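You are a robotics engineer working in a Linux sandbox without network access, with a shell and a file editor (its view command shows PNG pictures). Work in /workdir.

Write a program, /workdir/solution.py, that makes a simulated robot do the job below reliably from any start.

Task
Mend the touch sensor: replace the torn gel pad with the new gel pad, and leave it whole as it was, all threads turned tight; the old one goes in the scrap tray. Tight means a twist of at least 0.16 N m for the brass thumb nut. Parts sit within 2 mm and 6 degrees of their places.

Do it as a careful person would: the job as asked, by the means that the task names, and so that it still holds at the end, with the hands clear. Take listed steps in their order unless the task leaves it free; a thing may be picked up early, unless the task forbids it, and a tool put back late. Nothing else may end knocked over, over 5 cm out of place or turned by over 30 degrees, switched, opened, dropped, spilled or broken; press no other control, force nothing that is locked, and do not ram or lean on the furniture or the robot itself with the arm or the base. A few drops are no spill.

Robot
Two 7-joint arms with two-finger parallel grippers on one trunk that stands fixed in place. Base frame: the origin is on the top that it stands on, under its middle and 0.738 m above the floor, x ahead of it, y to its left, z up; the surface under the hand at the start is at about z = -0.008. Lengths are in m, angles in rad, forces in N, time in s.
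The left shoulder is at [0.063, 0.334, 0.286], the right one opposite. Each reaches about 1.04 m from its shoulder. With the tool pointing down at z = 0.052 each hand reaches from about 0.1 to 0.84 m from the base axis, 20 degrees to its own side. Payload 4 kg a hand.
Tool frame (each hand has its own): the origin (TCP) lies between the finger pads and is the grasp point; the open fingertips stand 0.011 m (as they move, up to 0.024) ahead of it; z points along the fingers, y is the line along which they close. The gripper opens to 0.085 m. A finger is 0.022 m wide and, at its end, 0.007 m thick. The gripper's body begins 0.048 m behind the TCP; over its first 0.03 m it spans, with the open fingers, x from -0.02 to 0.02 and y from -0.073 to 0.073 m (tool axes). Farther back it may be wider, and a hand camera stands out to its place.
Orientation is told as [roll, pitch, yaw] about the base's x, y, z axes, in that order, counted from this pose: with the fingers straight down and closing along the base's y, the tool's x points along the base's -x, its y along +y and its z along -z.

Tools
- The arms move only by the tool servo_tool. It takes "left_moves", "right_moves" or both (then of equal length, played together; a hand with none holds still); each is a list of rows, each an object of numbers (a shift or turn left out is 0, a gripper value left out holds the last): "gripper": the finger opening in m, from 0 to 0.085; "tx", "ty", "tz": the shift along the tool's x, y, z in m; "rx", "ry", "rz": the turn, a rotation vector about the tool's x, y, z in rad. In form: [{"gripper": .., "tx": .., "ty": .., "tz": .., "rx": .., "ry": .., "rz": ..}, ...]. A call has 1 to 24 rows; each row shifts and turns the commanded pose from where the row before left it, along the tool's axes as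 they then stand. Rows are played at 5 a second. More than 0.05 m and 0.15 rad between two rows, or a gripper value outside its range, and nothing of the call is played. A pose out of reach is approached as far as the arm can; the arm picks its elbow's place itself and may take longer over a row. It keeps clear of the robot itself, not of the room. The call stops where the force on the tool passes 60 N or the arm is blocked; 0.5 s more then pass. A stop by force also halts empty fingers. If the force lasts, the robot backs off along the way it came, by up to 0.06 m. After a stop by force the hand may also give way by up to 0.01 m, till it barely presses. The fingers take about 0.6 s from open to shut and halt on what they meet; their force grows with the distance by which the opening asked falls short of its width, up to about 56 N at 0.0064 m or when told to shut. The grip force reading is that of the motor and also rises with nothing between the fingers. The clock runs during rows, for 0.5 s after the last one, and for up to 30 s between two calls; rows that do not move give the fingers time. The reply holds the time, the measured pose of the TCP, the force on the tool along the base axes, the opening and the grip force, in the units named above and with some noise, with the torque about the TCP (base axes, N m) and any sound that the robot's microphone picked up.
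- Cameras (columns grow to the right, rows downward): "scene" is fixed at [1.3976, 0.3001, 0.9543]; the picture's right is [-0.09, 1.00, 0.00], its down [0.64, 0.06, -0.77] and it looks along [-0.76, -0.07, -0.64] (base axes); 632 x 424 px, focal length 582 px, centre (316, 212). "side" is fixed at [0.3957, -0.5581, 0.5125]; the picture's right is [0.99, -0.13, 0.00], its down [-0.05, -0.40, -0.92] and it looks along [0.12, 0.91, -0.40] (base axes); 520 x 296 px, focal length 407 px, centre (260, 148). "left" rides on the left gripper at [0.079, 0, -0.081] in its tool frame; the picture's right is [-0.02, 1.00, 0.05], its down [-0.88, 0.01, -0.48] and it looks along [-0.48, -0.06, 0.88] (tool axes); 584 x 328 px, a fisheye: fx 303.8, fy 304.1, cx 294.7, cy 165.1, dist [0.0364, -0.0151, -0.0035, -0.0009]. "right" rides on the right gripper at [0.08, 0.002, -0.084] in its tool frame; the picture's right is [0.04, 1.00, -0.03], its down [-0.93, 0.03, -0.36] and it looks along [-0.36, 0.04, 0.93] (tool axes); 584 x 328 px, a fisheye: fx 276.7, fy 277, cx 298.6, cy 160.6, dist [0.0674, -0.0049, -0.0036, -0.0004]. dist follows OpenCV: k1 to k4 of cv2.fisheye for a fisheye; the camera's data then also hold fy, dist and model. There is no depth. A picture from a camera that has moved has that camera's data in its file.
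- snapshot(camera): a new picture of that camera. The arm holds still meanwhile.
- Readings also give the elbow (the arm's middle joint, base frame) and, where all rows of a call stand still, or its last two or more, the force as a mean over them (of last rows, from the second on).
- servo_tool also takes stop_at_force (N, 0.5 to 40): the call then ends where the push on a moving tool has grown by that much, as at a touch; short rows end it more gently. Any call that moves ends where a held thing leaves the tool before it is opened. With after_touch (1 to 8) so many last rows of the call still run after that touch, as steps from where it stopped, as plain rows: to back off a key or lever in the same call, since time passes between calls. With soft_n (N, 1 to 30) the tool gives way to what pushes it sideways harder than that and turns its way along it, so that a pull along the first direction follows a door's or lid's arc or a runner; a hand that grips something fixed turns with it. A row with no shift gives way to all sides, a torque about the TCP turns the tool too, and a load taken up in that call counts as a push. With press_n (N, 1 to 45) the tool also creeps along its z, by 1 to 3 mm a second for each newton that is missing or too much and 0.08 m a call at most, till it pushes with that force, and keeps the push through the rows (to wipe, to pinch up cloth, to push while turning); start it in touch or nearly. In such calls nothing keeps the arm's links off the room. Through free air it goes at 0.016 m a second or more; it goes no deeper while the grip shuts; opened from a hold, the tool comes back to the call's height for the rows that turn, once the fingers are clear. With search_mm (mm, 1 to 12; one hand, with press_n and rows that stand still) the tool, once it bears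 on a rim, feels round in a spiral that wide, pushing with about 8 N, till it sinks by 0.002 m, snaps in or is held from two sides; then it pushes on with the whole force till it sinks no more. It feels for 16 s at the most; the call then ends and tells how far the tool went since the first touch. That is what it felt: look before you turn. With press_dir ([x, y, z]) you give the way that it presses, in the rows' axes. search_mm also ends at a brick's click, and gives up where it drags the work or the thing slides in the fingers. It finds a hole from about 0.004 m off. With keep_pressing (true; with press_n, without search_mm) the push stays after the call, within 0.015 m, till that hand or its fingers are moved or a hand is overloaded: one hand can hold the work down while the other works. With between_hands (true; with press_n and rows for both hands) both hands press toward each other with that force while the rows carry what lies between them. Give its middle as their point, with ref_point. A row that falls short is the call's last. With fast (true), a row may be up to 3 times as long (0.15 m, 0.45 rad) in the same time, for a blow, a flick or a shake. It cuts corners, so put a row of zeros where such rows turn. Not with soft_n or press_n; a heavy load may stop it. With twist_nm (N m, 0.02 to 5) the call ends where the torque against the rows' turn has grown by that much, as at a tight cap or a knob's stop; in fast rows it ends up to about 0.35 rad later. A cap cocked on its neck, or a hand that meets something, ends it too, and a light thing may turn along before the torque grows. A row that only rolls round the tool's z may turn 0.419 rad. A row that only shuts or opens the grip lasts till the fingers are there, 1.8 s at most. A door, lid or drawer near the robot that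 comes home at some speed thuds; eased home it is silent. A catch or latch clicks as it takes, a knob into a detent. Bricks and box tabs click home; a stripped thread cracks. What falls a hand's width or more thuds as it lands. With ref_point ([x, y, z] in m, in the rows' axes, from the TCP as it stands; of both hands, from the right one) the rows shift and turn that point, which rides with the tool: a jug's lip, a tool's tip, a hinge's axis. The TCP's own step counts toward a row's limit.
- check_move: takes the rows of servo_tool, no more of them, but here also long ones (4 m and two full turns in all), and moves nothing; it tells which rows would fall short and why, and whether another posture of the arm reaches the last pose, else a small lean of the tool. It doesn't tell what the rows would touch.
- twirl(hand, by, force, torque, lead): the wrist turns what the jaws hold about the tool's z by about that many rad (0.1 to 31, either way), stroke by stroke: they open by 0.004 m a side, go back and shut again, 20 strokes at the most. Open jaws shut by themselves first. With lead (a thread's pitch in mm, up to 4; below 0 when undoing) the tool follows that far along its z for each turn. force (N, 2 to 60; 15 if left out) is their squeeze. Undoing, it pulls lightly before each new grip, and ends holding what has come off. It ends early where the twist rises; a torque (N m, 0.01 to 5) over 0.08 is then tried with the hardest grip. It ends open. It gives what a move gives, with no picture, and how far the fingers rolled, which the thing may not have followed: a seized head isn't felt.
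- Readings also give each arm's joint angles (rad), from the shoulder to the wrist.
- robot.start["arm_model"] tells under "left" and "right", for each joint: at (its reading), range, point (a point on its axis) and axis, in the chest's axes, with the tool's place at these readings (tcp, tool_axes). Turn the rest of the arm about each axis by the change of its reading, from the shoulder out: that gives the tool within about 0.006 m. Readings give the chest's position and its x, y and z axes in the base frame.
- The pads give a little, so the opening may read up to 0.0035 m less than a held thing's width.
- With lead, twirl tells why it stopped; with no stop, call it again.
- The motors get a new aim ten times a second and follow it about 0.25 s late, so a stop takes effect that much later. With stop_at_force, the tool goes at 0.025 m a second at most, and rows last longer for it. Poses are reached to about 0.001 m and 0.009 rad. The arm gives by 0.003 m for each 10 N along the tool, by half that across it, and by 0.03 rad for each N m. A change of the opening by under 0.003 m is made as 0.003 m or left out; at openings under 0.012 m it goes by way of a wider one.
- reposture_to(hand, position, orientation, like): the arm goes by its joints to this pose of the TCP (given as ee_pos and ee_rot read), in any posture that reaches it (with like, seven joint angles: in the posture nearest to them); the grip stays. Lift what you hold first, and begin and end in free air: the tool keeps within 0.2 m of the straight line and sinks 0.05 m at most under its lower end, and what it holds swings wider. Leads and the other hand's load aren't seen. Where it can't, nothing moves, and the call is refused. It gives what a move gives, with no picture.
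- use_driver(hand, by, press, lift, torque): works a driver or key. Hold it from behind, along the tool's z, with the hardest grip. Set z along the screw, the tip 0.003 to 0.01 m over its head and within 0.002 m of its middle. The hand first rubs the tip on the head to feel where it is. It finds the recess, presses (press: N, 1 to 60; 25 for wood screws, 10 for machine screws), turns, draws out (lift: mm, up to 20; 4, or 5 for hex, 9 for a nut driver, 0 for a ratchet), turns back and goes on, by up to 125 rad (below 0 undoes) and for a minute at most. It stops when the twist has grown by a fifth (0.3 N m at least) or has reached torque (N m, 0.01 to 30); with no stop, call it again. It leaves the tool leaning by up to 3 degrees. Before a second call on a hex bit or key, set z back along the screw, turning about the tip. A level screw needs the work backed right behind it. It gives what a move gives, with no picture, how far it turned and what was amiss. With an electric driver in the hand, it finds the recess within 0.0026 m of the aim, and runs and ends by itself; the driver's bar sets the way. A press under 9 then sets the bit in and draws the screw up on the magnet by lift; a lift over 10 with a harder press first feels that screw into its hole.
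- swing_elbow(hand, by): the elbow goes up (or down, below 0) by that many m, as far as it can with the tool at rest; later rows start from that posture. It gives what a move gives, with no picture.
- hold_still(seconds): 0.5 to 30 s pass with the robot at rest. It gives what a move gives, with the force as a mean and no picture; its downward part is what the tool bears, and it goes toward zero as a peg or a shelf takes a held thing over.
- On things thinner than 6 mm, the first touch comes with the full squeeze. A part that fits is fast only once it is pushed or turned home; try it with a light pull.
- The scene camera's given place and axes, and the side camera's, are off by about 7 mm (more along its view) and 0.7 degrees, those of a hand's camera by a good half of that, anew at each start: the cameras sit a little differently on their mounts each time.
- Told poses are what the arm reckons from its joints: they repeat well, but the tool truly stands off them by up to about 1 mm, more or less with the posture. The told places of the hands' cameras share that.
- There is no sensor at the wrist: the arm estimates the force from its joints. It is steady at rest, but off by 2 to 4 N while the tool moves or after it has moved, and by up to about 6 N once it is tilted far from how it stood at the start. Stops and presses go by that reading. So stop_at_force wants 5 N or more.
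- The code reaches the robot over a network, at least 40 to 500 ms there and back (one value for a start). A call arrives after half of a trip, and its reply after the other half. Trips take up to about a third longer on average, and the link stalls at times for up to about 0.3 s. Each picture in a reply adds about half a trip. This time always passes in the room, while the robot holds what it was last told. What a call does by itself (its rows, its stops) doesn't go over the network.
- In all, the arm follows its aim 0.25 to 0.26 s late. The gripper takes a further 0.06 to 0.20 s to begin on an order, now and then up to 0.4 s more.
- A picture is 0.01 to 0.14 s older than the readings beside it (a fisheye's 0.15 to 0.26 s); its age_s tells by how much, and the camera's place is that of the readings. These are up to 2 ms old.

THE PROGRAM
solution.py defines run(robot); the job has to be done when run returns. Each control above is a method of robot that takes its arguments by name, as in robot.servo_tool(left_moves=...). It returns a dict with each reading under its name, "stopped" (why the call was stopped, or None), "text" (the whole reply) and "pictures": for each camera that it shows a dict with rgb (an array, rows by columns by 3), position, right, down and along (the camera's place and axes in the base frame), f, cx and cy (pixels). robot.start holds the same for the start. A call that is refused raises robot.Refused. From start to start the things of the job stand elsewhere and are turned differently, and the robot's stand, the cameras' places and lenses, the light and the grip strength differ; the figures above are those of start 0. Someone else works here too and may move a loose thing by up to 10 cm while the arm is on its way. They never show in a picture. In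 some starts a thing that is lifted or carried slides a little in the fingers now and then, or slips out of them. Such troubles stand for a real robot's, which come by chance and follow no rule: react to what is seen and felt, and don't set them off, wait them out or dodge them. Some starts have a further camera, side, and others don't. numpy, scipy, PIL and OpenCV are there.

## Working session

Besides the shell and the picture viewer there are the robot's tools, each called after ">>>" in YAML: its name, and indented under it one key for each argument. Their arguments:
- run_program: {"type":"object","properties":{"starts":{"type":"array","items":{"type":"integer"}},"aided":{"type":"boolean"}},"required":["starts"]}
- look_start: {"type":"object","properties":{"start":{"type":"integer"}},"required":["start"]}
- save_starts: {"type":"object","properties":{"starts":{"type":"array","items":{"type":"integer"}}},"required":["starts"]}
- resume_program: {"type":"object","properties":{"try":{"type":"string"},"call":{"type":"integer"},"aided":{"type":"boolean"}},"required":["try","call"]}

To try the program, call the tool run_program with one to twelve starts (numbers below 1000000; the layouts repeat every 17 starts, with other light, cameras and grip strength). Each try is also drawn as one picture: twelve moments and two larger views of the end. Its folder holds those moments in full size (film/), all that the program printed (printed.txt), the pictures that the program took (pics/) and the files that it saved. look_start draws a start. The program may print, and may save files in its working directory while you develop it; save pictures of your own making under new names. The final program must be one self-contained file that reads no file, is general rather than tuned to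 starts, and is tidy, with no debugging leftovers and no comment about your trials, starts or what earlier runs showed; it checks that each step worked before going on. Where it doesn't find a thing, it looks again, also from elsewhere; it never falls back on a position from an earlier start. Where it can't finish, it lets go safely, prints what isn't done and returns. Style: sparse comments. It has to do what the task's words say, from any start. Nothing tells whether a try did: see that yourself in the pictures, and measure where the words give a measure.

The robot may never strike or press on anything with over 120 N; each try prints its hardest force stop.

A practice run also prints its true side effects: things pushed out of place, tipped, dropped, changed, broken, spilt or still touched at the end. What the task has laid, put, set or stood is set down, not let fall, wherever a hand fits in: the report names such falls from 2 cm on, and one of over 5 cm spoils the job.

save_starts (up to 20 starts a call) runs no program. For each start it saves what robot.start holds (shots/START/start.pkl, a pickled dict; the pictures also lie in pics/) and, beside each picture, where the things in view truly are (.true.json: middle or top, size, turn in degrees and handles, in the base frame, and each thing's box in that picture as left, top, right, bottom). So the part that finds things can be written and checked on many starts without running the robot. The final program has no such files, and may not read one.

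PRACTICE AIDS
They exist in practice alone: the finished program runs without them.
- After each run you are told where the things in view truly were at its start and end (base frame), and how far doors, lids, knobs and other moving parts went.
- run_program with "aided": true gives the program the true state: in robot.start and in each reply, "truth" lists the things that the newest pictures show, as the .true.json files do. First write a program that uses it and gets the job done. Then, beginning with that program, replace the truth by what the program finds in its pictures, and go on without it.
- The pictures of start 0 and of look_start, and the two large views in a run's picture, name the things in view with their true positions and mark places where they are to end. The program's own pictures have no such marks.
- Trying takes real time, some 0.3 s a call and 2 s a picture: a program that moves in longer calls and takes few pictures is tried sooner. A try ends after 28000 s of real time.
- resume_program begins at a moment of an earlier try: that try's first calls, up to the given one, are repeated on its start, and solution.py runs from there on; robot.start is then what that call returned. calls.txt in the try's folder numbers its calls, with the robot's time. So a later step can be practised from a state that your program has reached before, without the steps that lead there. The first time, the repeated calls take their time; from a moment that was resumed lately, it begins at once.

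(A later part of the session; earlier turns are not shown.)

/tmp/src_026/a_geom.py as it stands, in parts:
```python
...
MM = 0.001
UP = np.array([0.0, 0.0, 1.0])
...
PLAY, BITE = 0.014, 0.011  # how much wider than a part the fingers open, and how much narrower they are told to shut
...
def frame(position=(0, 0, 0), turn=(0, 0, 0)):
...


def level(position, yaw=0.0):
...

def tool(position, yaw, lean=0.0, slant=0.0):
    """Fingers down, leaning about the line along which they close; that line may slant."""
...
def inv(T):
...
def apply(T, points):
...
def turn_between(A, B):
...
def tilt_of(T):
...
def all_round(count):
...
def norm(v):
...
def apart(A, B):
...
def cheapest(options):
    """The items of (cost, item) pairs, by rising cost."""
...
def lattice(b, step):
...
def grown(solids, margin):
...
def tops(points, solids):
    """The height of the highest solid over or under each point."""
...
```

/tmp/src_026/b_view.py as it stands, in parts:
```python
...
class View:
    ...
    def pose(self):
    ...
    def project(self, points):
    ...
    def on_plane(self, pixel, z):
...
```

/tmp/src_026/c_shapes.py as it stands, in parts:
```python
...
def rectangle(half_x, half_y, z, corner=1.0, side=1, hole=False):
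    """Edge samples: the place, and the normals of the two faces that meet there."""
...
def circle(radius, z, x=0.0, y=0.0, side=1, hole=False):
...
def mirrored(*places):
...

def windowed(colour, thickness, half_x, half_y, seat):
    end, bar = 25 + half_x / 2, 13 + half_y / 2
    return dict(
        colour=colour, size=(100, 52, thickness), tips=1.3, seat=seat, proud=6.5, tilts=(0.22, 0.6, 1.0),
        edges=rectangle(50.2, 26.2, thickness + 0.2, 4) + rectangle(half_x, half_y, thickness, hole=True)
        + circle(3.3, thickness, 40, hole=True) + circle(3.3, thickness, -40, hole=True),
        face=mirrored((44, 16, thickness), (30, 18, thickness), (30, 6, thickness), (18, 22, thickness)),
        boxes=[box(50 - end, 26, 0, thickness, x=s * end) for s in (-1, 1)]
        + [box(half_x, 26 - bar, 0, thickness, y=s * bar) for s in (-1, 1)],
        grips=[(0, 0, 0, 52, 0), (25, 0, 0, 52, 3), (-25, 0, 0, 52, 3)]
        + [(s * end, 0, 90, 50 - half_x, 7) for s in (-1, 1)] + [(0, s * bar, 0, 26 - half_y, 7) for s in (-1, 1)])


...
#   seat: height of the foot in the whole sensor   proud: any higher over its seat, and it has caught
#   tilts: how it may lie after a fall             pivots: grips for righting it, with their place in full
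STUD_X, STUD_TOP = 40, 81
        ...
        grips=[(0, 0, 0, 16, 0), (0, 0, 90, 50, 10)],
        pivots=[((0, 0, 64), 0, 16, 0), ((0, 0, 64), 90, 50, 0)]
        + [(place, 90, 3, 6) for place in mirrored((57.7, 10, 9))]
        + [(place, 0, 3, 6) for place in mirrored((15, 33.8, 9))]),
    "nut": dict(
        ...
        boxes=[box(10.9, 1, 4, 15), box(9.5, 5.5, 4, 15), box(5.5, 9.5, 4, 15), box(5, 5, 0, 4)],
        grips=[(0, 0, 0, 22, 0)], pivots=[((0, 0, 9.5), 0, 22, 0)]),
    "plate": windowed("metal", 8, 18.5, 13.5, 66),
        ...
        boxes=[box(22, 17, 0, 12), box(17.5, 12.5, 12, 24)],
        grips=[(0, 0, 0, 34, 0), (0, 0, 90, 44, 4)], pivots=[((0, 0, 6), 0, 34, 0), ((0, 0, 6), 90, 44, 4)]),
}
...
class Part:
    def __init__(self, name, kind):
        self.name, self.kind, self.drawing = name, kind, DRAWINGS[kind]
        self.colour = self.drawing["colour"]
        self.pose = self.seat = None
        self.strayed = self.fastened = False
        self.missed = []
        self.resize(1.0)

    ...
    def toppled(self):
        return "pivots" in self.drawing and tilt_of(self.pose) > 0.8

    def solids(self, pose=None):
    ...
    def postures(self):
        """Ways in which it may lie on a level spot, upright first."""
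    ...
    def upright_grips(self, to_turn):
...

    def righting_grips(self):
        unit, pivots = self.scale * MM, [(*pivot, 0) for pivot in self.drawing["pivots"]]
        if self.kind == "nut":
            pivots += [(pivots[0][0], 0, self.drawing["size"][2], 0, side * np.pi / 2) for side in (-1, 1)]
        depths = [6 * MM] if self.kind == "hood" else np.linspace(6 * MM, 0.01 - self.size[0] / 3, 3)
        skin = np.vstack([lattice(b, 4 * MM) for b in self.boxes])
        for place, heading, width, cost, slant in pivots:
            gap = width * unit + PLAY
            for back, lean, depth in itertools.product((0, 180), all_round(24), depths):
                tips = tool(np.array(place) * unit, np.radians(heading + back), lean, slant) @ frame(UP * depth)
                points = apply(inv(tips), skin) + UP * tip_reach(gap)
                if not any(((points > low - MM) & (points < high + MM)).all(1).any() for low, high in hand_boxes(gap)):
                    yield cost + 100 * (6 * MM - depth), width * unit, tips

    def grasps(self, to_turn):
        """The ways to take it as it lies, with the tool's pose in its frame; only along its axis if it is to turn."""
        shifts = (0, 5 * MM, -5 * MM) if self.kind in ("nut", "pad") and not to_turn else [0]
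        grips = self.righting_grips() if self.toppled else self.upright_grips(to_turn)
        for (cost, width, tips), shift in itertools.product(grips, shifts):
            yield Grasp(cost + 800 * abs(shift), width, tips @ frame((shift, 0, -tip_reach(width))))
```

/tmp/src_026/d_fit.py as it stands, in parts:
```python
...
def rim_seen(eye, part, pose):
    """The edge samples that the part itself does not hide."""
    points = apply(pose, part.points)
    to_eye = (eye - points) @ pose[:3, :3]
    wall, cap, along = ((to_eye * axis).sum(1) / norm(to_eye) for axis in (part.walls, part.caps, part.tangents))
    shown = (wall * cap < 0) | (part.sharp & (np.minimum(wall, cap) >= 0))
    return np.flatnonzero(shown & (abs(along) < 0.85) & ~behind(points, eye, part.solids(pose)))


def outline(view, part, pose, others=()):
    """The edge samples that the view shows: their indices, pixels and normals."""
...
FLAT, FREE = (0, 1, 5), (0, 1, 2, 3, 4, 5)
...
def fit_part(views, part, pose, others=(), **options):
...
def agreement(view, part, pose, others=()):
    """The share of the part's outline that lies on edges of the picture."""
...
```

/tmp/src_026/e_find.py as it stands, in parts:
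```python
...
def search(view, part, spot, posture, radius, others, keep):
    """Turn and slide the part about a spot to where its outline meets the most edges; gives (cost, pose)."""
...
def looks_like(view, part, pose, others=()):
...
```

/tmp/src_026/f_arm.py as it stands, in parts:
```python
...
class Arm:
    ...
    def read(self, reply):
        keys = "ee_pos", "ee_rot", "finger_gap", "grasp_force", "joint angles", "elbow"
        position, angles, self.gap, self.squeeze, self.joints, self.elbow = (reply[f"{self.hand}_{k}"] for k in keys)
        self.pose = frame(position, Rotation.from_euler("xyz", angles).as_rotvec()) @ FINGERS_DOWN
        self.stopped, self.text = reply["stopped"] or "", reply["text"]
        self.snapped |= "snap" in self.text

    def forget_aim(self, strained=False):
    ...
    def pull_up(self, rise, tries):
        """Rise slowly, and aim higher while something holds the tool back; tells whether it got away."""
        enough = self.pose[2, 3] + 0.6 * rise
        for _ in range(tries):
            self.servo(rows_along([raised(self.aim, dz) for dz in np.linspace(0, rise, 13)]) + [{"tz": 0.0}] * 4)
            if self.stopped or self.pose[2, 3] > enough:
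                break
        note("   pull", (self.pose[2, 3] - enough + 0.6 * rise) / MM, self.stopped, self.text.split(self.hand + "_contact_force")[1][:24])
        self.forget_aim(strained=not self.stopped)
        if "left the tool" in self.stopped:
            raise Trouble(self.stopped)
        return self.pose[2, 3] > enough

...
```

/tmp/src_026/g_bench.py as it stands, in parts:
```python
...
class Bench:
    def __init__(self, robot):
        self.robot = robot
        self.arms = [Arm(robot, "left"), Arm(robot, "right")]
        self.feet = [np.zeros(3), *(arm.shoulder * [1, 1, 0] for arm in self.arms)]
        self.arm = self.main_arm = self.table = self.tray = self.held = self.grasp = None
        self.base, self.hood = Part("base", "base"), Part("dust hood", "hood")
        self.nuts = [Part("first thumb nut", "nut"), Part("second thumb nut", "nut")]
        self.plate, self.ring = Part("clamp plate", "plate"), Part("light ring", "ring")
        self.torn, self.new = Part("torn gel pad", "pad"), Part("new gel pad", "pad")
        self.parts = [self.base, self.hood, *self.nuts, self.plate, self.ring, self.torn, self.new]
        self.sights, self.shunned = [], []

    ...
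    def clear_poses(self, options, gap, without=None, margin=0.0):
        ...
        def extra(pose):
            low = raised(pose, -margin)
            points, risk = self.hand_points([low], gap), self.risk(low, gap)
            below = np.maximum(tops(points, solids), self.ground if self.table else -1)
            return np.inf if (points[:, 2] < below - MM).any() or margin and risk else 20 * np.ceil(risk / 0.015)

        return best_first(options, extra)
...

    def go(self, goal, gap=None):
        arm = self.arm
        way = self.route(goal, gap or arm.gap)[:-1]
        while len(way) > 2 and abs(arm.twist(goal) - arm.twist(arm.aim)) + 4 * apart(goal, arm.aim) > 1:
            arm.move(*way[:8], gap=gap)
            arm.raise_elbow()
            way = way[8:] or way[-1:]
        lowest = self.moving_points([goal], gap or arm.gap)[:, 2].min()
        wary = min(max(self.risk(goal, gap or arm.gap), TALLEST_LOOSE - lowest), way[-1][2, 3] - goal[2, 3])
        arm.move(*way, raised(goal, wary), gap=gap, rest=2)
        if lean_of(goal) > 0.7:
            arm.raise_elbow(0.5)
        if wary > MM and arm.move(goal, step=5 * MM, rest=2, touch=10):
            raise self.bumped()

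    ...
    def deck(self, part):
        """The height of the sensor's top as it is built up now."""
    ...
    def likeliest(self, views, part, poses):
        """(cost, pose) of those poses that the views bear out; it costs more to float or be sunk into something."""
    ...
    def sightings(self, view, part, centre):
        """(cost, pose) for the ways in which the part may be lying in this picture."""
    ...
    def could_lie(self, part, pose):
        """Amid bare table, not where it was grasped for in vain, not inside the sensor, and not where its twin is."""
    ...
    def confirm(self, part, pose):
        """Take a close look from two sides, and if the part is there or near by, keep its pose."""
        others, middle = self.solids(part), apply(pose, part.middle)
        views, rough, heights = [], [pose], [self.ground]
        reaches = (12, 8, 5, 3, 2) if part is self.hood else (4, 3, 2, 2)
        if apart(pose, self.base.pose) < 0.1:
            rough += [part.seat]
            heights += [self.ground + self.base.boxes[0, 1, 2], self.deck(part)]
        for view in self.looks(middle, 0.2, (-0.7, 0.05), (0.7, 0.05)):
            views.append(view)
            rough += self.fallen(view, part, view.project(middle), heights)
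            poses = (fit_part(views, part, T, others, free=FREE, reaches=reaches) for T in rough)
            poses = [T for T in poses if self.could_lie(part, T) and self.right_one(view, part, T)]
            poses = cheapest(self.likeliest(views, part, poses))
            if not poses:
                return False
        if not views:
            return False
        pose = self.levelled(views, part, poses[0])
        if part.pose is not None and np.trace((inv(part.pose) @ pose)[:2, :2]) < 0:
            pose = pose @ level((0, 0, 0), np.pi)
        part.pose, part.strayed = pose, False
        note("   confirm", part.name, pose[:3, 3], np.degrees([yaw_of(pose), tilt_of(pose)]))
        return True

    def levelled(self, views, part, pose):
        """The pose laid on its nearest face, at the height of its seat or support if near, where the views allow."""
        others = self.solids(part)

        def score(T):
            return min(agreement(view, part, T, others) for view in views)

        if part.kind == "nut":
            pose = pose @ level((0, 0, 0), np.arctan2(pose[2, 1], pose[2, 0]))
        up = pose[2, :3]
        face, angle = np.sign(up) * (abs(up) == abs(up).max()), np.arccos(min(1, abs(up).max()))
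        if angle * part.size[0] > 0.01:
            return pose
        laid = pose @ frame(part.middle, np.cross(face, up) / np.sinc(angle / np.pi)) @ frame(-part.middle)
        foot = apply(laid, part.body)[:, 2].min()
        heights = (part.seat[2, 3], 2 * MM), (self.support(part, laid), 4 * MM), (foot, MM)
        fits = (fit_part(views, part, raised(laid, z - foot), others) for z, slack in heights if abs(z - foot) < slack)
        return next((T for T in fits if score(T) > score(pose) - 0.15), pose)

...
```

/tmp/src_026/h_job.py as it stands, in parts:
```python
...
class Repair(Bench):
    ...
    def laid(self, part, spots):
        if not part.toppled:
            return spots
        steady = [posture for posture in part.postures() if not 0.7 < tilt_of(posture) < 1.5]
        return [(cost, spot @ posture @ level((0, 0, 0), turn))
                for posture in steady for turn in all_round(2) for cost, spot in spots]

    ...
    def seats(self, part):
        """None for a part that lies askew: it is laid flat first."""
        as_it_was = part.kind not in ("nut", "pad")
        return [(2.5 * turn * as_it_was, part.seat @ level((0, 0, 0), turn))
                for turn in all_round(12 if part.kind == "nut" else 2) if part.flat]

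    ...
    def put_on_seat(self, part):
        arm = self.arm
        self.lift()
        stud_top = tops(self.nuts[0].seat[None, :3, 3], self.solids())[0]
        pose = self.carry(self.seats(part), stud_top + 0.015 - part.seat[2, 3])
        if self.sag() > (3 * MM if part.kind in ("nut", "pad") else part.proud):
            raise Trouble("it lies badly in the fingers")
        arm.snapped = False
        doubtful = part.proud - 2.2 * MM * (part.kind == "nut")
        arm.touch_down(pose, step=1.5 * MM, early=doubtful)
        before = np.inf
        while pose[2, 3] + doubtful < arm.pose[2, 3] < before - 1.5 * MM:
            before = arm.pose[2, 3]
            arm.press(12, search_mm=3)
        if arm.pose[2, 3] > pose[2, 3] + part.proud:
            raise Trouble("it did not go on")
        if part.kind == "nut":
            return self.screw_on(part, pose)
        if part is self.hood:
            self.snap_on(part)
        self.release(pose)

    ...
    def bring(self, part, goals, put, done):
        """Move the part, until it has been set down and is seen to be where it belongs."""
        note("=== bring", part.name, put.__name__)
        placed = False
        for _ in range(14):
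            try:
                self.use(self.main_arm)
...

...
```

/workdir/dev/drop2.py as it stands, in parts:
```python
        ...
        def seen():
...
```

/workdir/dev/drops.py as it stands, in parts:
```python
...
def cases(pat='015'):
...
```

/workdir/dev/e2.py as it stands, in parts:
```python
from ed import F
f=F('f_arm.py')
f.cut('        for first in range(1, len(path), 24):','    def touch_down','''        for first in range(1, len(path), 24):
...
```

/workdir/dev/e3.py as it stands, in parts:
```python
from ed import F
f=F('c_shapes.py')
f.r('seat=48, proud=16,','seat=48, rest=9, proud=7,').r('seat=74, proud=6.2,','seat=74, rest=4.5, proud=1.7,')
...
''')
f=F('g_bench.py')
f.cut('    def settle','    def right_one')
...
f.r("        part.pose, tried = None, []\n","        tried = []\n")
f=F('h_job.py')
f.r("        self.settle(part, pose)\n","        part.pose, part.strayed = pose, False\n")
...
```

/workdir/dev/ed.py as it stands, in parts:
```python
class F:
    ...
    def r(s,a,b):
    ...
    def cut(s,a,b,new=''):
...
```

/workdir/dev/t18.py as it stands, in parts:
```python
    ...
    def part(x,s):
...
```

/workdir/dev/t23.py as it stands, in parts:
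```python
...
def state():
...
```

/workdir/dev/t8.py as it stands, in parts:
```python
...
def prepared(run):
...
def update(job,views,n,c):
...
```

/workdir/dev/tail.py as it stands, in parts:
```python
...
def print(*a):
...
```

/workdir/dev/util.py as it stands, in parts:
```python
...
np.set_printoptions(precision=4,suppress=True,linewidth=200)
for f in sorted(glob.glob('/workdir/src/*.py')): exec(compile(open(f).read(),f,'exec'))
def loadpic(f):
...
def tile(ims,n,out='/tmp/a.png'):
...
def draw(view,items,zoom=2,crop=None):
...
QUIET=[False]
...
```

View /tmp/a.png

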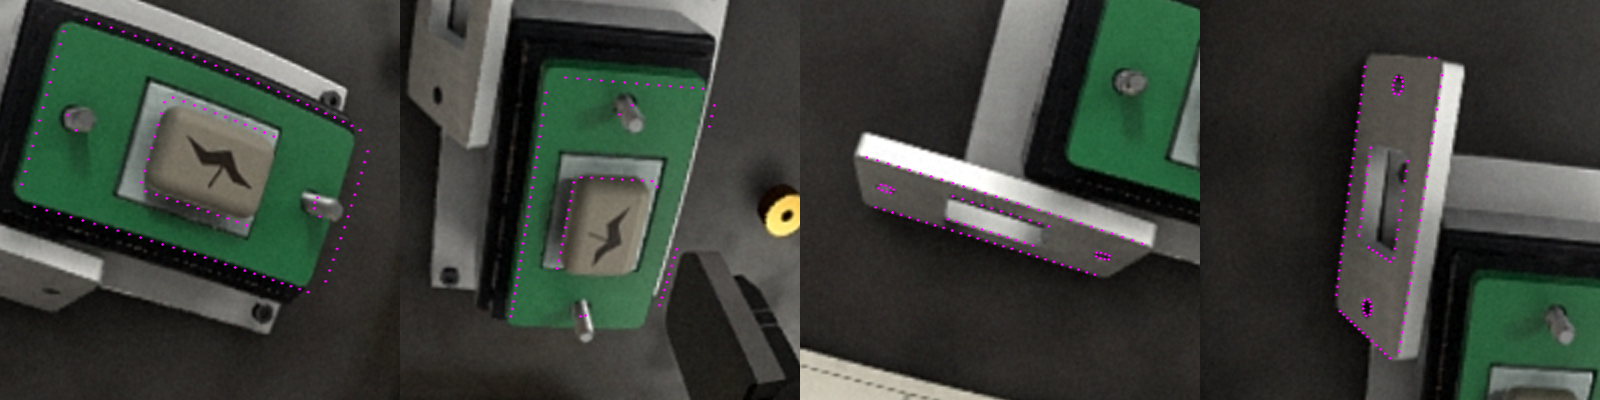

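```bash
cd /workdir; python3 - <<'E'
import sys; sys.path.insert(0,'dev')
from ed import F
c=F('c_shapes.py')
c.r("""        colour=colour, size=(100, 52, thickness), tips=1.3, seat=seat, proud=6.5, tilts=(0.22, 0.6, 1.0),
        edges=rectangle(50.2, 26.2, thickness + 0.2, 4) + rectangle(half_x, half_y, thickness, hole=True)
        + circle(3.3, thickness, 40, hole=True) + circle(3.3, thickness, -40, hole=True),
""","""        colour=colour, size=(100, 52, thickness), tips=1.3, seat=seat, proud=6.5, tilts=(0.22, 0.6, 1.0, np.pi / 2),
        edges=rims(thickness, 1) + rims(0, -1),
""")
c.r("""def windowed(colour, thickness, half_x, half_y, seat):
""","""def windowed(colour, thickness, half_x, half_y, seat):
    def rims(z, side):
        return (rectangle(50.2, 26.2, z + 0.2 * side, 4, side) + rectangle(half_x, half_y, z, side=side, hole=True)
                + circle(3.3, z, STUD_X, side=side, hole=True) + circle(3.3, z, -STUD_X, side=side, hole=True))

""")
c.r("""        + [(s * end, 0, 90, 50 - half_x, 7) for s in (-1, 1)] + [(0, s * bar, 0, 26 - half_y, 7) for s in (-1, 1)])""",
"""        + [(s * end, 0, 90, 50 - half_x, 7) for s in (-1, 1)] + [(0, s * bar, 0, 26 - half_y, 7) for s in (-1, 1)],
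        pivots=[(place, "z", thickness, 0) for place in mirrored((40, 19, thickness / 2), (12, 19, thickness / 2))])""")
c.r("""#   tilts: how it may lie after a fall             pivots: grips for righting it, with their place in full""",
"""#   tilts: how it may lie after a fall             pivots: grips for righting it: place, closing axis, width, cost""")
c.r("""        pivots=[((0, 0, 64), 0, 16, 0), ((0, 0, 64), 90, 50, 0)]
        + [(place, 90, 3, 6) for place in mirrored((57.7, 10, 9))]
        + [(place, 0, 3, 6) for place in mirrored((15, 33.8, 9))]),""","""        pivots=[((0, 0, 64), "y", 16, 0), ((0, 0, 64), "x", 50, 0)]
        + [(place, "x", 3, 6) for place in mirrored((57.7, 10, 9))]
        + [(place, "y", 3, 6) for place in mirrored((15, 33.8, 9))]),""")
c.r("pivots=[((0, 0, 9.5), 0, 22, 0)]),",'pivots=[((0, 0, 9.5), "y", 22, 0), ((0, 0, 9.5), "z", 15, 0)]),')
c.r("pivots=[((0, 0, 6), 0, 34, 0), ((0, 0, 6), 90, 44, 4)]),",'pivots=[((0, 0, 6), "y", 34, 0), ((0, 0, 6), "x", 44, 4)]),')
c.r("""        self.colour = self.drawing["colour"]
""","""        self.colour, self.small, self.thin = self.drawing["colour"], kind in ("nut", "pad"), kind in ("plate", "ring")
""")
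c.r("""return "pivots" in self.drawing and tilt_of(self.pose) > 0.8""","return tilt_of(self.pose) > 0.8")
c.cut("    def righting_grips(self):","                points = apply(inv(tips), skin)","""    def righting_grips(self):
        unit, headings = self.scale * MM, {"x": (np.pi / 2, 0), "y": (0, 0), "z": (0, np.pi / 2)}
        depths = np.linspace(6 * MM, 0.01 - self.size[0] / 3, 3) if self.small else [6 * MM]
        skin = np.vstack([lattice(b, 4 * MM) for b in self.boxes])
        for place, axis, width, cost in self.drawing["pivots"]:
            gap, (heading, slant) = width * unit + PLAY, headings[axis]
            for back, lean, depth in itertools.product(all_round(2), all_round(24), depths):
                tips = tool(np.array(place) * unit, heading, lean, slant) @ level(UP * depth, back)
""")
c.r("""if self.kind in ("nut", "pad") and not to_turn else [0]
        grips = self.righting_grips() if self.toppled else self.upright_grips(to_turn)
""","""if self.small and not to_turn else [0]
        grips = list(self.righting_grips()) if self.toppled else []
        if self.thin or not self.toppled:
            grips += self.upright_grips(to_turn)
""")
d=F('d_fit.py')
d.r("""    return np.flatnonzero(shown & (abs(along)""","""    if part.thin and tilt_of(pose) < 0.5:
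        shown &= part.caps[:, 2] > 0
    return np.flatnonzero(shown & (abs(along)""")
d.r('''"""The edge samples that the part itself does not hide."""''','''"""The edge samples that the part itself does not hide; of a thin one that lies flat, only the upper ones."""''')
h=F('h_job.py')
h.r("""        steady = [posture for posture in part.postures() if not 0.7 < tilt_of(posture) < 1.5]
""","""        tipping = 0.85 * np.arctan2(*part.size[1:])
        steady = [posture for posture in part.postures() if not tipping < tilt_of(posture) < 1.5]
""")
h.r("""        as_it_was = part.kind not in ("nut", "pad")
        return [(2.5 * turn * as_it_was, part.seat""","""        return [(0 if part.small else 2.5 * turn, part.seat""")
h.r("""(3 * MM if part.kind in ("nut", "pad") else part.proud)""","(3 * MM if part.small else part.proud)")
g=F('g_bench.py')
g.r("""        pose = self.levelled(views, part, poses[0])
""","""        pose = self.levelled(views, part, self.top_up(part, poses[0]))
""")
g.r("""    def levelled(self, views""",'''    def top_up(self, part, pose):
        """Both faces of a thin part look alike. One that has tipped off the sensor has its top away from it."""
        away = (pose - self.base.pose)[:3, 3]
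        if part.thin and pose[:3, 2] @ (UP + 0.25 * away / norm(away)) < 0:
            return pose @ frame(2 * part.middle, (np.pi, 0, 0))
        return pose

    def levelled(self, views''')
g.r("self.sights, self.shunned = [], []","self.sights, self.shunned, self.barred = [], [], []")
g.r("""            return np.inf if (points[:, 2] < below - MM).any() or margin and risk else 20 * np.ceil(risk / 0.015)
""","""            stops = sum(apart(pose, T) < 0.04 and turn_between(pose, T) < 0.35 for T in self.barred)
            if (points[:, 2] < below - MM).any() or risk > (0 if margin else 0.06) or stops > 1:
                return np.inf
            return 20 * np.ceil(risk / 0.015) + 300 * stops
""")
g.r("""    def go(self, goal, gap=None):
        arm = self.arm
""","""    def go(self, goal, gap=None):
        try:
            self.travel(goal, gap)
        except Trouble:
            if self.arm.stopped and not self.arm.dropped:
                self.barred.append(goal)
            raise

    def travel(self, goal, gap):
        arm = self.arm
""")
f=F('f_arm.py')
f.r("""        self.snapped |= "snap" in self.text
""","""        self.dropped = "left the tool" in self.stopped
        self.snapped |= "snap" in self.text
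""")
f.r("""        if "left the tool" in self.stopped:
            raise""","""        if self.dropped:
            raise""")
h=F('h_job.py')
h.r("""        placed = False
        for _ in range(14):""","""        placed, self.barred = False, []
        for _ in range(14):""")
E
python3 dev/t23.py
```

```text
sensor [ 0.5895  0.2984 -0.0078] 40.9824 0.9334 [-0.0044 -0.     -0.0021] [ 0.0021  0.0003 -0.0039] [1.   0.99 1.   0.92 1.   0.98 0.98 0.92 0.99 0.97 0.98 0.93 1.   0.93]
tray [ 0.4028  0.1469 -0.0038] 47.6283 [0.1651 0.1156]
sensor [ 0.5895  0.2985 -0.0078] 40.9394 0.9342 [-0.0042 -0.     -0.0023] [ 0.0018 -0.0005 -0.0035] [1.   0.99 1.   0.92 1.   0.97 0.99 0.9  0.99 0.93 0.98 0.93 0.99 0.91 0.98 0.94 0.69 0.9  0.98 0.99 0.66 0.87 0.98 0.98 0.7  0.92]
sensor [ 0.5896  0.2987 -0.0078] 40.9461 0.9342 [-0.0042 -0.     -0.0023] [ 0.0018 -0.0005 -0.0035] [0.95 0.67 0.93 0.99 0.61 0.9  0.99 0.6  0.95]
   likeliest 1 clamp plate [((0.83), ([0.5911, 0.298 , 0.06  ]), 11), ((0.76), ([0.6341, 0.2905, 0.0974]), 88), ((0.76), ([0.6293, 0.2863, 0.0973]), 88)]
   likeliest 1 clamp plate [((0.93), ([0.5907, 0.3001, 0.0531]), 7), ((0.78), ([0.7754, 0.2295, 0.0325]), 53), ((0.78), ([0.7866, 0.2408, 0.0342]), 53)]
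   likeliest 1 clamp plate [((0.91), ([0.6023, 0.3746, 0.0124]), 61), ((0.9), ([0.6023, 0.3747, 0.0117]), 61), ((0.89), ([0.5897, 0.2989, 0.0517]), 2)]
   likeliest 1 clamp plate []
   likeliest 1 clamp plate [((0.87), ([0.5997, 0.3747, 0.0066]), 60), ((0.63), ([0.6064, 0.3677, 0.0575]), 99)]
   likeliest 2 clamp plate [((0.92), ([0.6021, 0.3742, 0.0156]), 61)]
   confirm clamp plate [0.6041 0.3717 0.0138] [37.4032 61.1249]
True
time 2.108841896057129
0.007473977999701625 [0.6424 0.3831 0.0477] yaw -142.1883057352108 0.003443248562044278 -0.5039656359646963 risk 0 wrist [0.7333 0.2642 0.3191]
 to [0.7191 0.4072 0.0454] yaw 130.9461060342566 2.0109834660074817e-16 -0.5707963267948964 risk 0 tilt 0.9999999999999999
   likeliest 1 clamp plate [((0.64), ([0.6057, 0.3672, 0.0588]), 99), ((0.62), ([0.6024, 0.3648, 0.0577]), 81)]
   likeliest 2 clamp plate []
False
time 2.127253532409668
0.007473977999701625 [0.6424 0.3831 0.0477] yaw -142.1883057352108 0.003443248562044278 -0.5039656359646963 risk 0 wrist [0.7333 0.2642 0.3191]
 to [0.7191 0.4072 0.0454] yaw 130.9461060342566 2.0109834660074817e-16 -0.5707963267948964 risk 0 tilt 0.9999999999999999
```

```bash
cd /workdir; cat > dev/t24.py <<'E'
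from t23 import *
job,V=state(); part=job.plate
near=V(208,213); job.looks=lambda *a:near; job.confirm(part,level((0.602,0.375,0.01))); P=part.pose; m=apply(P,part.middle)
others=job.solids(part)
for n in (193,198,201,205,208,213,225,230,242,247):
    v=V(n)[0]; found=[]; t=time.time()
    up,*tilted=part.postures(); heights=[job.ground,job.ground+0.0075,job.deck(part)]
    ways=[*itertools.product(heights,tilted),*((z+dz,up) for z in heights for dz in (0,0.012,0.024))]
    for z,posture in ways:
        rise=apply(posture,part.middle)[2]
        found+=search(v,part,v.on_plane(v.project(m),z+rise)-rise*UP,posture,0.035,others,3)
    found.sort(key=lambda i:i[0]); t1=time.time()
    F=[fit_part([v],part,T,others,free=FREE,reaches=(4,3,2,2)) for _,T in found]
    S=[agreement(v,part,T,others) for T in F]
    good=[(k,round(-found[k][0],2),round(float(S[k]),2)) for k,T in enumerate(F) if norm(apply(T,part.middle)-m)<0.012 and abs(T[:3,2]@P[:3,2])>0.98]
    print(n,'true',round(agreement(v,part,P,others),2),looks_like(v,part,P,others),len(found),'top',round(-found[0][0],2),good[:5],'best',np.round(sorted(S)[::-1][:4],2),'%.1f %.1f'%(t1-t,time.time()-t1))
E
cd dev; python3 t24.py | tail -10; cat drops.py
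```

```text
193 true 0.89 True 83 top 0.77 [(8, 0.69, 0.47)] best [0.97 0.94 0.91 0.89] 3.4 1.3
198 true 0.99 True 85 top 0.88 [(14, 0.74, 0.96), (17, 0.72, 0.96), (20, 0.66, 0.85), (23, 0.49, 0.38)] best [0.96 0.96 0.85 0.84] 3.2 1.4
201 true 0.97 True 93 top 0.86 [(18, 0.68, 0.96), (19, 0.63, 0.96), (20, 0.6, 0.96), (22, 0.55, 0.97), (23, 0.53, 0.74)] best [1. 1. 1. 1.] 2.7 1.4
205 true 0.0 False 95 top 0.31 [] best [0.87 0.86 0.84 0.83] 2.6 1.2
208 true 0.97 True 87 top 0.79 [(10, 0.75, 0.94), (19, 0.66, 0.96)] best [0.96 0.94 0.69 0.65] 3.1 1.3
213 true 0.96 True 93 top 0.83 [(18, 0.61, 0.96), (19, 0.59, 0.96), (20, 0.49, 0.4), (21, 0.48, 0.96), (22, 0.47, 0.96)] best [0.96 0.96 0.96 0.96] 2.7 1.4
225 true 0.98 True 88 top 0.79 [(12, 0.75, 0.98), (17, 0.68, 0.62), (18, 0.67, 0.98), (21, 0.63, 0.95)] best [0.98 0.98 0.95 0.85] 3.0 1.3
230 true 0.95 True 87 top 0.82 [(18, 0.59, 0.94), (19, 0.56, 0.94), (20, 0.47, 0.94), (21, 0.47, 0.39), (22, 0.46, 0.71)] best [0.94 0.94 0.94 0.85] 2.9 1.3
242 true 0.98 True 87 top 0.79 [(13, 0.74, 0.94), (18, 0.68, 0.93), (19, 0.65, 0.92), (23, 0.56, 0.35)] best [0.94 0.93 0.92 0.89] 3.0 1.3
247 true 0.96 True 94 top 0.88 [(18, 0.58, 0.95), (19, 0.53, 0.95), (20, 0.48, 0.95), (21, 0.48, 0.95), (23, 0.46, 0.31)] best [0.95 0.95 0.95 0.95] 2.7 1.4
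from util import *
import re
def cases(pat='015'):
    out=[]
    for d in sorted(glob.glob(f'/workdir/runs/{pat}_start*')):
        run=os.path.basename(d)
        for l in open(d+'/log.txt'):
            m=re.match(r'\[ *(\d+) .*LANDED (.*?) \[(.*?)\] \(\[(.*?)\], (.*?), (\d+),',l)
            if m: out.append(dict(run=run,n=int(m[1]),name=m[2],guess=np.array(m[3].split(),float),c=np.array(eval(m[4])),yaw=float(m[5]),tilt=int(m[6])))
    return out
if __name__=='__main__':
    ims=[]; cache={}
    for c in cases():
        if re.search(sys.argv[1],c['name']) and eval(sys.argv[2]):
            if c['run'] not in cache: cache={c['run']:recorded(c['run'])}
            job,views,T=cache[c['run']]
            ns=[n for n in views if n>c['n']][:2]
            for n in ns:
                v=views[n]; p=v.project(c['c']).astype(int); r=int(sys.argv[3])
                im=cv2.getRectSubPix(v.rgb.astype(np.uint8),(2*r,2*r),tuple(map(float,p)))
                im=cv2.resize(im,(300,300),interpolation=cv2.INTER_CUBIC); cv2.putText(im,f"{c['run'][-3:]} {c['tilt']}",(4,18),0,0.6,(0,255,255),2); ims.append(im)
    tile(ims,6)
```

```bash
cd /workdir; python3 - <<'E'
import sys; sys.path.insert(0,'dev')
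from ed import F
g=F('g_bench.py')
g.r("        return cheapest(found)[:10]\n","        return cheapest(found)[:40 if part.thin else 10]\n")
g.r("""        return self.likeliest([view], part, poses)

""","""        return self.likeliest([view], part, [T for T in poses if looks_like(view, part, T, others)])

""")
E
sed -i "s#glob.glob('/workdir/src/\*.py')#glob.glob(os.environ.get('SRC','/workdir/src')+'/*.py')#" dev/util.py
cd dev; python3 -c "
from drops import *
import collections
print(collections.Counter((c['name'],c['tilt']//20*20) for c in cases()))"
(OMP_NUM_THREADS=1 SRC=/tmp/src_026 timeout 560 python3 t8.py 'plate|ring' True /tmp/b0.png > /tmp/o0.txt 2>&1 &) ; OMP_NUM_THREADS=1 timeout 560 python3 t8.py 'plate|ring' True /tmp/b1.png > /tmp/o1.txt 2>&1; cat /tmp/o0.txt; echo; cat /tmp/o1.txt
```

```text
Counter({('clamp plate', 0): 7, ('light ring', 0): 6, ('new gel pad', 0): 6, ('torn gel pad', 0): 5, ('second thumb nut', 0): 5, ('first thumb nut', 0): 4, ('first thumb nut', 80): 3, ('dust hood', 0): 2, ('light ring', 160): 2, ('second thumb nut', 180): 2, ('dust hood', 140): 2, ('second thumb nut', 80): 1, ('clamp plate', 180): 1, ('torn gel pad', 100): 1, ('dust hood', 40): 1, ('first thumb nut', 180): 1, ('clamp plate', 160): 1, ('dust hood', 160): 1, ('clamp plate', 40): 1, ('light ring', 20): 1, ('dust hood', 80): 1, ('torn gel pad', 180): 1, ('new gel pad', 120): 1, ('torn gel pad', 80): 1, ('new gel pad', 180): 1, ('dust hood', 20): 1})
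107 clamp plate 180 ranks [0] confirm True [-0.7 -0.1 -0.2] 0 [1.0, 1.0] 4+2s
107 light ring 14 ranks [0] confirm True [-0.2 -0.   0.3] 15 [0.95, 0.93] 3+6s
108 clamp plate 11 ranks [0] confirm True [ 0.5 -0.4  0.6] 11 [1.0, 0.98] 3+2s
108 light ring 167 ranks [0] confirm True [ 0.3 -0.7  1.3] 13 [0.93, 0.93] 3+6s
109 clamp plate 0 ranks [0] confirm True [-0.2  1.  -0.5] 0 [0.99, 1.0] 4+2s
109 light ring 0 ranks [0] confirm True [ 0.8  0.8 -0. ] 0 [0.89, 0.89] 3+2s
110 clamp plate 0 ranks [0] confirm True [-0.7 -0.9 -0.2] 0 [1.0, 1.0] 3+2s
110 light ring 0 ranks [0] confirm True [ 0.2 -1.3  0.3] 0 [0.95, 0.93] 3+6s
111 clamp plate 168 ranks [0] confirm True [ 0.5 -0.   0.8] 12 [1.0, 0.98] 4+5s
111 light ring 0 ranks [0] confirm True [ 0.5 -0.4 -0.4] 0 [0.88, 0.96] 3+2s
112 clamp plate 0 ranks [0] confirm True [-0.2 -0.1  0.2] 0 [0.98, 0.98] 4+2s
113 clamp plate 11 ranks [0] confirm True [0.1 0.1 0.6] 11 [0.99, 0.99] 5+5s
115 clamp plate 57 ranks [None, None, 5] confirm True [0.6 0.2 1.6] 57 [0.93, 0.96] 11+6s
115 light ring 36 ranks [0] confirm True [ 1.  -0.1  1.2] 37 [0.93, 0.94] 3+2s
116 clamp plate 0 ranks [0] confirm True [1.1 0.1 0.9] 0 [0.86, 0.97] 4+5s
116 light ring 0 ranks [None, None, None] confirm False [ 1.4 -0.3  0.4] 0 [0.15, 0.27] 6+4s
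117 light ring 0 ranks [0] confirm True [-0.5  0.3 -0.9] 0 [0.92, 0.93] 3+2s
118 clamp plate 0 ranks [0] confirm True [-0.3 -0.6 -1.8] 0 [1.0, 1.0] 4+2s
118 light ring 174 ranks [0] confirm True [-0.4 -0.1 -0.5] 0 [0.81, 0.93] 3+2s

107 clamp plate 180 ranks [0] confirm True [-0.7 -0.1 -0.2] 0 [1.0, 1.0] 6+5s
107 light ring 14 ranks [0] confirm True [-0.3 -0.   0.2] 14 [0.94, 0.93] 4+11s
108 clamp plate 11 ranks [0] confirm True [ 0.5 -0.4  0.6] 11 [1.0, 0.98] 5+5s
108 light ring 167 ranks [0] confirm True [ 0.3 -0.7  1.3] 13 [0.93, 0.93] 4+11s
109 clamp plate 0 ranks [0] confirm True [-0.2  1.  -0.5] 0 [0.99, 1.0] 7+5s
109 light ring 0 ranks [0] confirm True [ 0.8  0.8 -0. ] 0 [0.89, 0.89] 4+5s
110 clamp plate 0 ranks [0] confirm True [-0.7 -0.9 -0.2] 0 [1.0, 1.0] 4+5s
110 light ring 0 ranks [0] confirm True [ 0.2 -1.3  0.3] 0 [0.95, 0.93] 4+10s
111 clamp plate 168 ranks [0] confirm True [ 0.6 -0.   0.8] 12 [1.0, 0.98] 7+9s
111 light ring 0 ranks [0] confirm True [ 0.5 -0.4 -0.4] 0 [0.88, 0.96] 4+5s
112 clamp plate 0 ranks [0] confirm True [-0.2 -0.1  0.2] 0 [0.98, 0.98] 6+5s
113 clamp plate 11 ranks [0] confirm True [0.1 0.1 0.6] 11 [0.99, 0.99] 7+10s
115 clamp plate 57 ranks [12] confirm True [0.3 0.1 0.6] 58 [0.89, 0.89] 7+9s
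115 light ring 36 ranks [0] confirm True [ 0.9 -0.2  0.9] 37 [0.9, 0.9] 4+5s
116 clamp plate 0 ranks [0] confirm True [1.1 0.1 0.9] 0 [0.86, 0.97] 6+8s
116 light ring 0 ranks [None, None, None] confirm False [ 1.4 -0.3  0.4] 0 [0.14, 0.26] 7+5s
117 light ring 0 ranks [0] confirm True [-0.5  0.3 -0.9] 0 [0.92, 0.93] 4+5s
118 clamp plate 0 ranks [0] confirm True [-0.3 -0.6 -1.8] 0 [1.0, 1.0] 7+5s
118 light ring 174 ranks [0] confirm True [-0.4 -0.1 -0.5] 0 [0.81, 0.93] 4+5s
```

```bash
cd /workdir/dev; python3 drops.py 'plate|ring' "c['tilt']>150 or c['run'][-3:] in ('116','110')" 75
```

```text
(no output)
```

View /tmp/a.png

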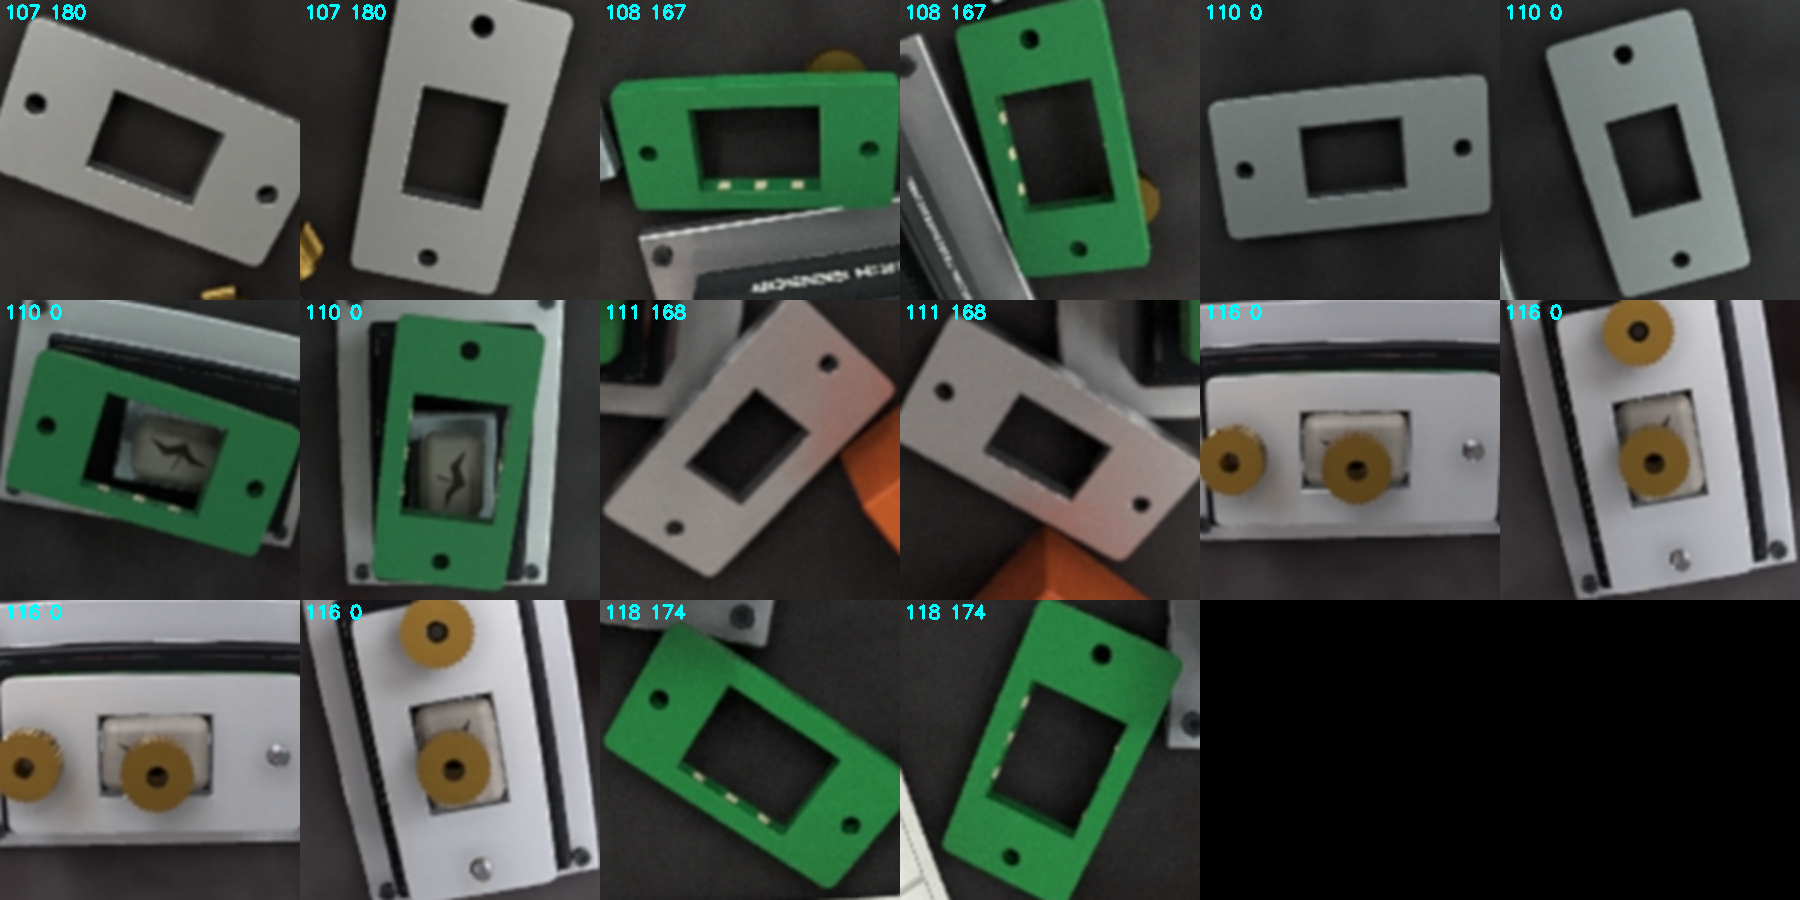

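```bash
cd /workdir/dev; cat > t25.py <<'E'
from t8 import *
import t23
ims=[]
def show(job,v,part,centre,truth):
    S=sorted(job.sightings(v,part,centre),key=lambda i:i[0]); seen=[]
    for s,T in S:
        if any(apart(T,o)<0.025 for o in seen): continue
        seen.append(T); m=apply(T,part.middle); body=apply(T,part.body); others=job.solids(part)
        air=(body[:, 2] - np.maximum(tops(body, grown(others, (-2 * MM, -2 * MM, 0))), job.ground)).min()
        print('  ',round(-s,2),m,round(np.degrees(tilt_of(T))),job.could_lie(part,T),'air',round(air/MM),len(outline(v,part,T,others)[0]),'TRUE' if norm((m-truth)[:2])<0.02 else '')
    ims.append(draw(v,[(part,T,job.solids(part)) for T in seen[:3]],1.5))
for c in cases():
    if c['run'][-3:]=='115' and c['name']=='clamp plate':
        job,views=prepared(c['run']); part=update(job,views,c['n'],c); QUIET[0]=True
        for v in [views[n] for n in sorted(views) if n<=c['n']][-3:]: print('view'); show(job,v,part,c['guess'],c['c'])
job,V=t23.state(); QUIET[0]=True
for v in V(193,198,201): print('view'); show(job,v,job.plate,job.base.pose[:3,3],np.array([0.602,0.375,0.015]))
tile(ims,2)
E
python3 t25.py | grep -v "^sensor\|^tray"
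```

```text
view
   0.74 [ 0.4709 -0.0049  0.0421] 59 True air -4 71 
   0.66 [0.5024 0.6975 0.0075] 23 True air -3 92 
   0.65 [0.5062 0.669  0.0461] 55 True air 1 71 
   0.65 [0.5877 0.2539 0.0361] 82 True air -4 84 
   0.6 [ 0.3208  0.4135 -0.0002] 0 True air 0 76 
   0.53 [0.5968 0.2983 0.0474] 90 True air -11 57 TRUE
   0.52 [0.5378 0.6825 0.0147] 25 True air 0 142 
   0.48 [0.5578 0.3801 0.1328] 91 True air 21 75 
   0.46 [0.5294 0.7284 0.032 ] 12 True air 21 109 
view
   0.82 [0.611  0.3414 0.1157] 99 True air 29 73 
   0.75 [0.7121 0.2352 0.0245] 59 True air -1 119 
   0.52 [0.5973 0.3955 0.1021] 30 True air 3 74 
view
   0.88 [0.5834 0.2953 0.0211] 57 True air -1 196 TRUE
   0.76 [0.7422 0.2604 0.0228] 67 True air 0 119 
   0.74 [0.6147 0.3522 0.1382] 87 True air 19 71 
   0.64 [0.6302 0.4199 0.0964] 62 True air 3 119 
   0.46 [0.6343 0.3691 0.1263] 87 True air 13 74 
view
   0.76 [0.6341 0.2905 0.0974] 88 True air 51 58 
   0.64 [0.647  0.3468 0.0346] 96 True air -6 53 
   0.59 [ 0.4185  0.3757 -0.0041] 0 True air 0 89 
view
   0.78 [0.7754 0.2295 0.0325] 53 True air 0 71 
   0.59 [0.5845 0.336  0.0966] 84 True air 33 117 
   0.51 [ 0.481   0.4109 -0.0041] 0 True air 0 142 
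view
   0.91 [0.6023 0.3746 0.0124] 61 True air -3 132 TRUE
   0.88 [0.606  0.2775 0.0892] 79 True air 18 119 
   0.76 [0.7497 0.2115 0.0322] 58 True air -3 68 
   0.75 [0.578  0.0487 0.0161] 59 True air 0 122 
   0.64 [0.6106 0.3328 0.0675] 12 True air 2 142 
   0.63 [ 0.4247  0.3617 -0.0041] 0 True air 0 99 
```

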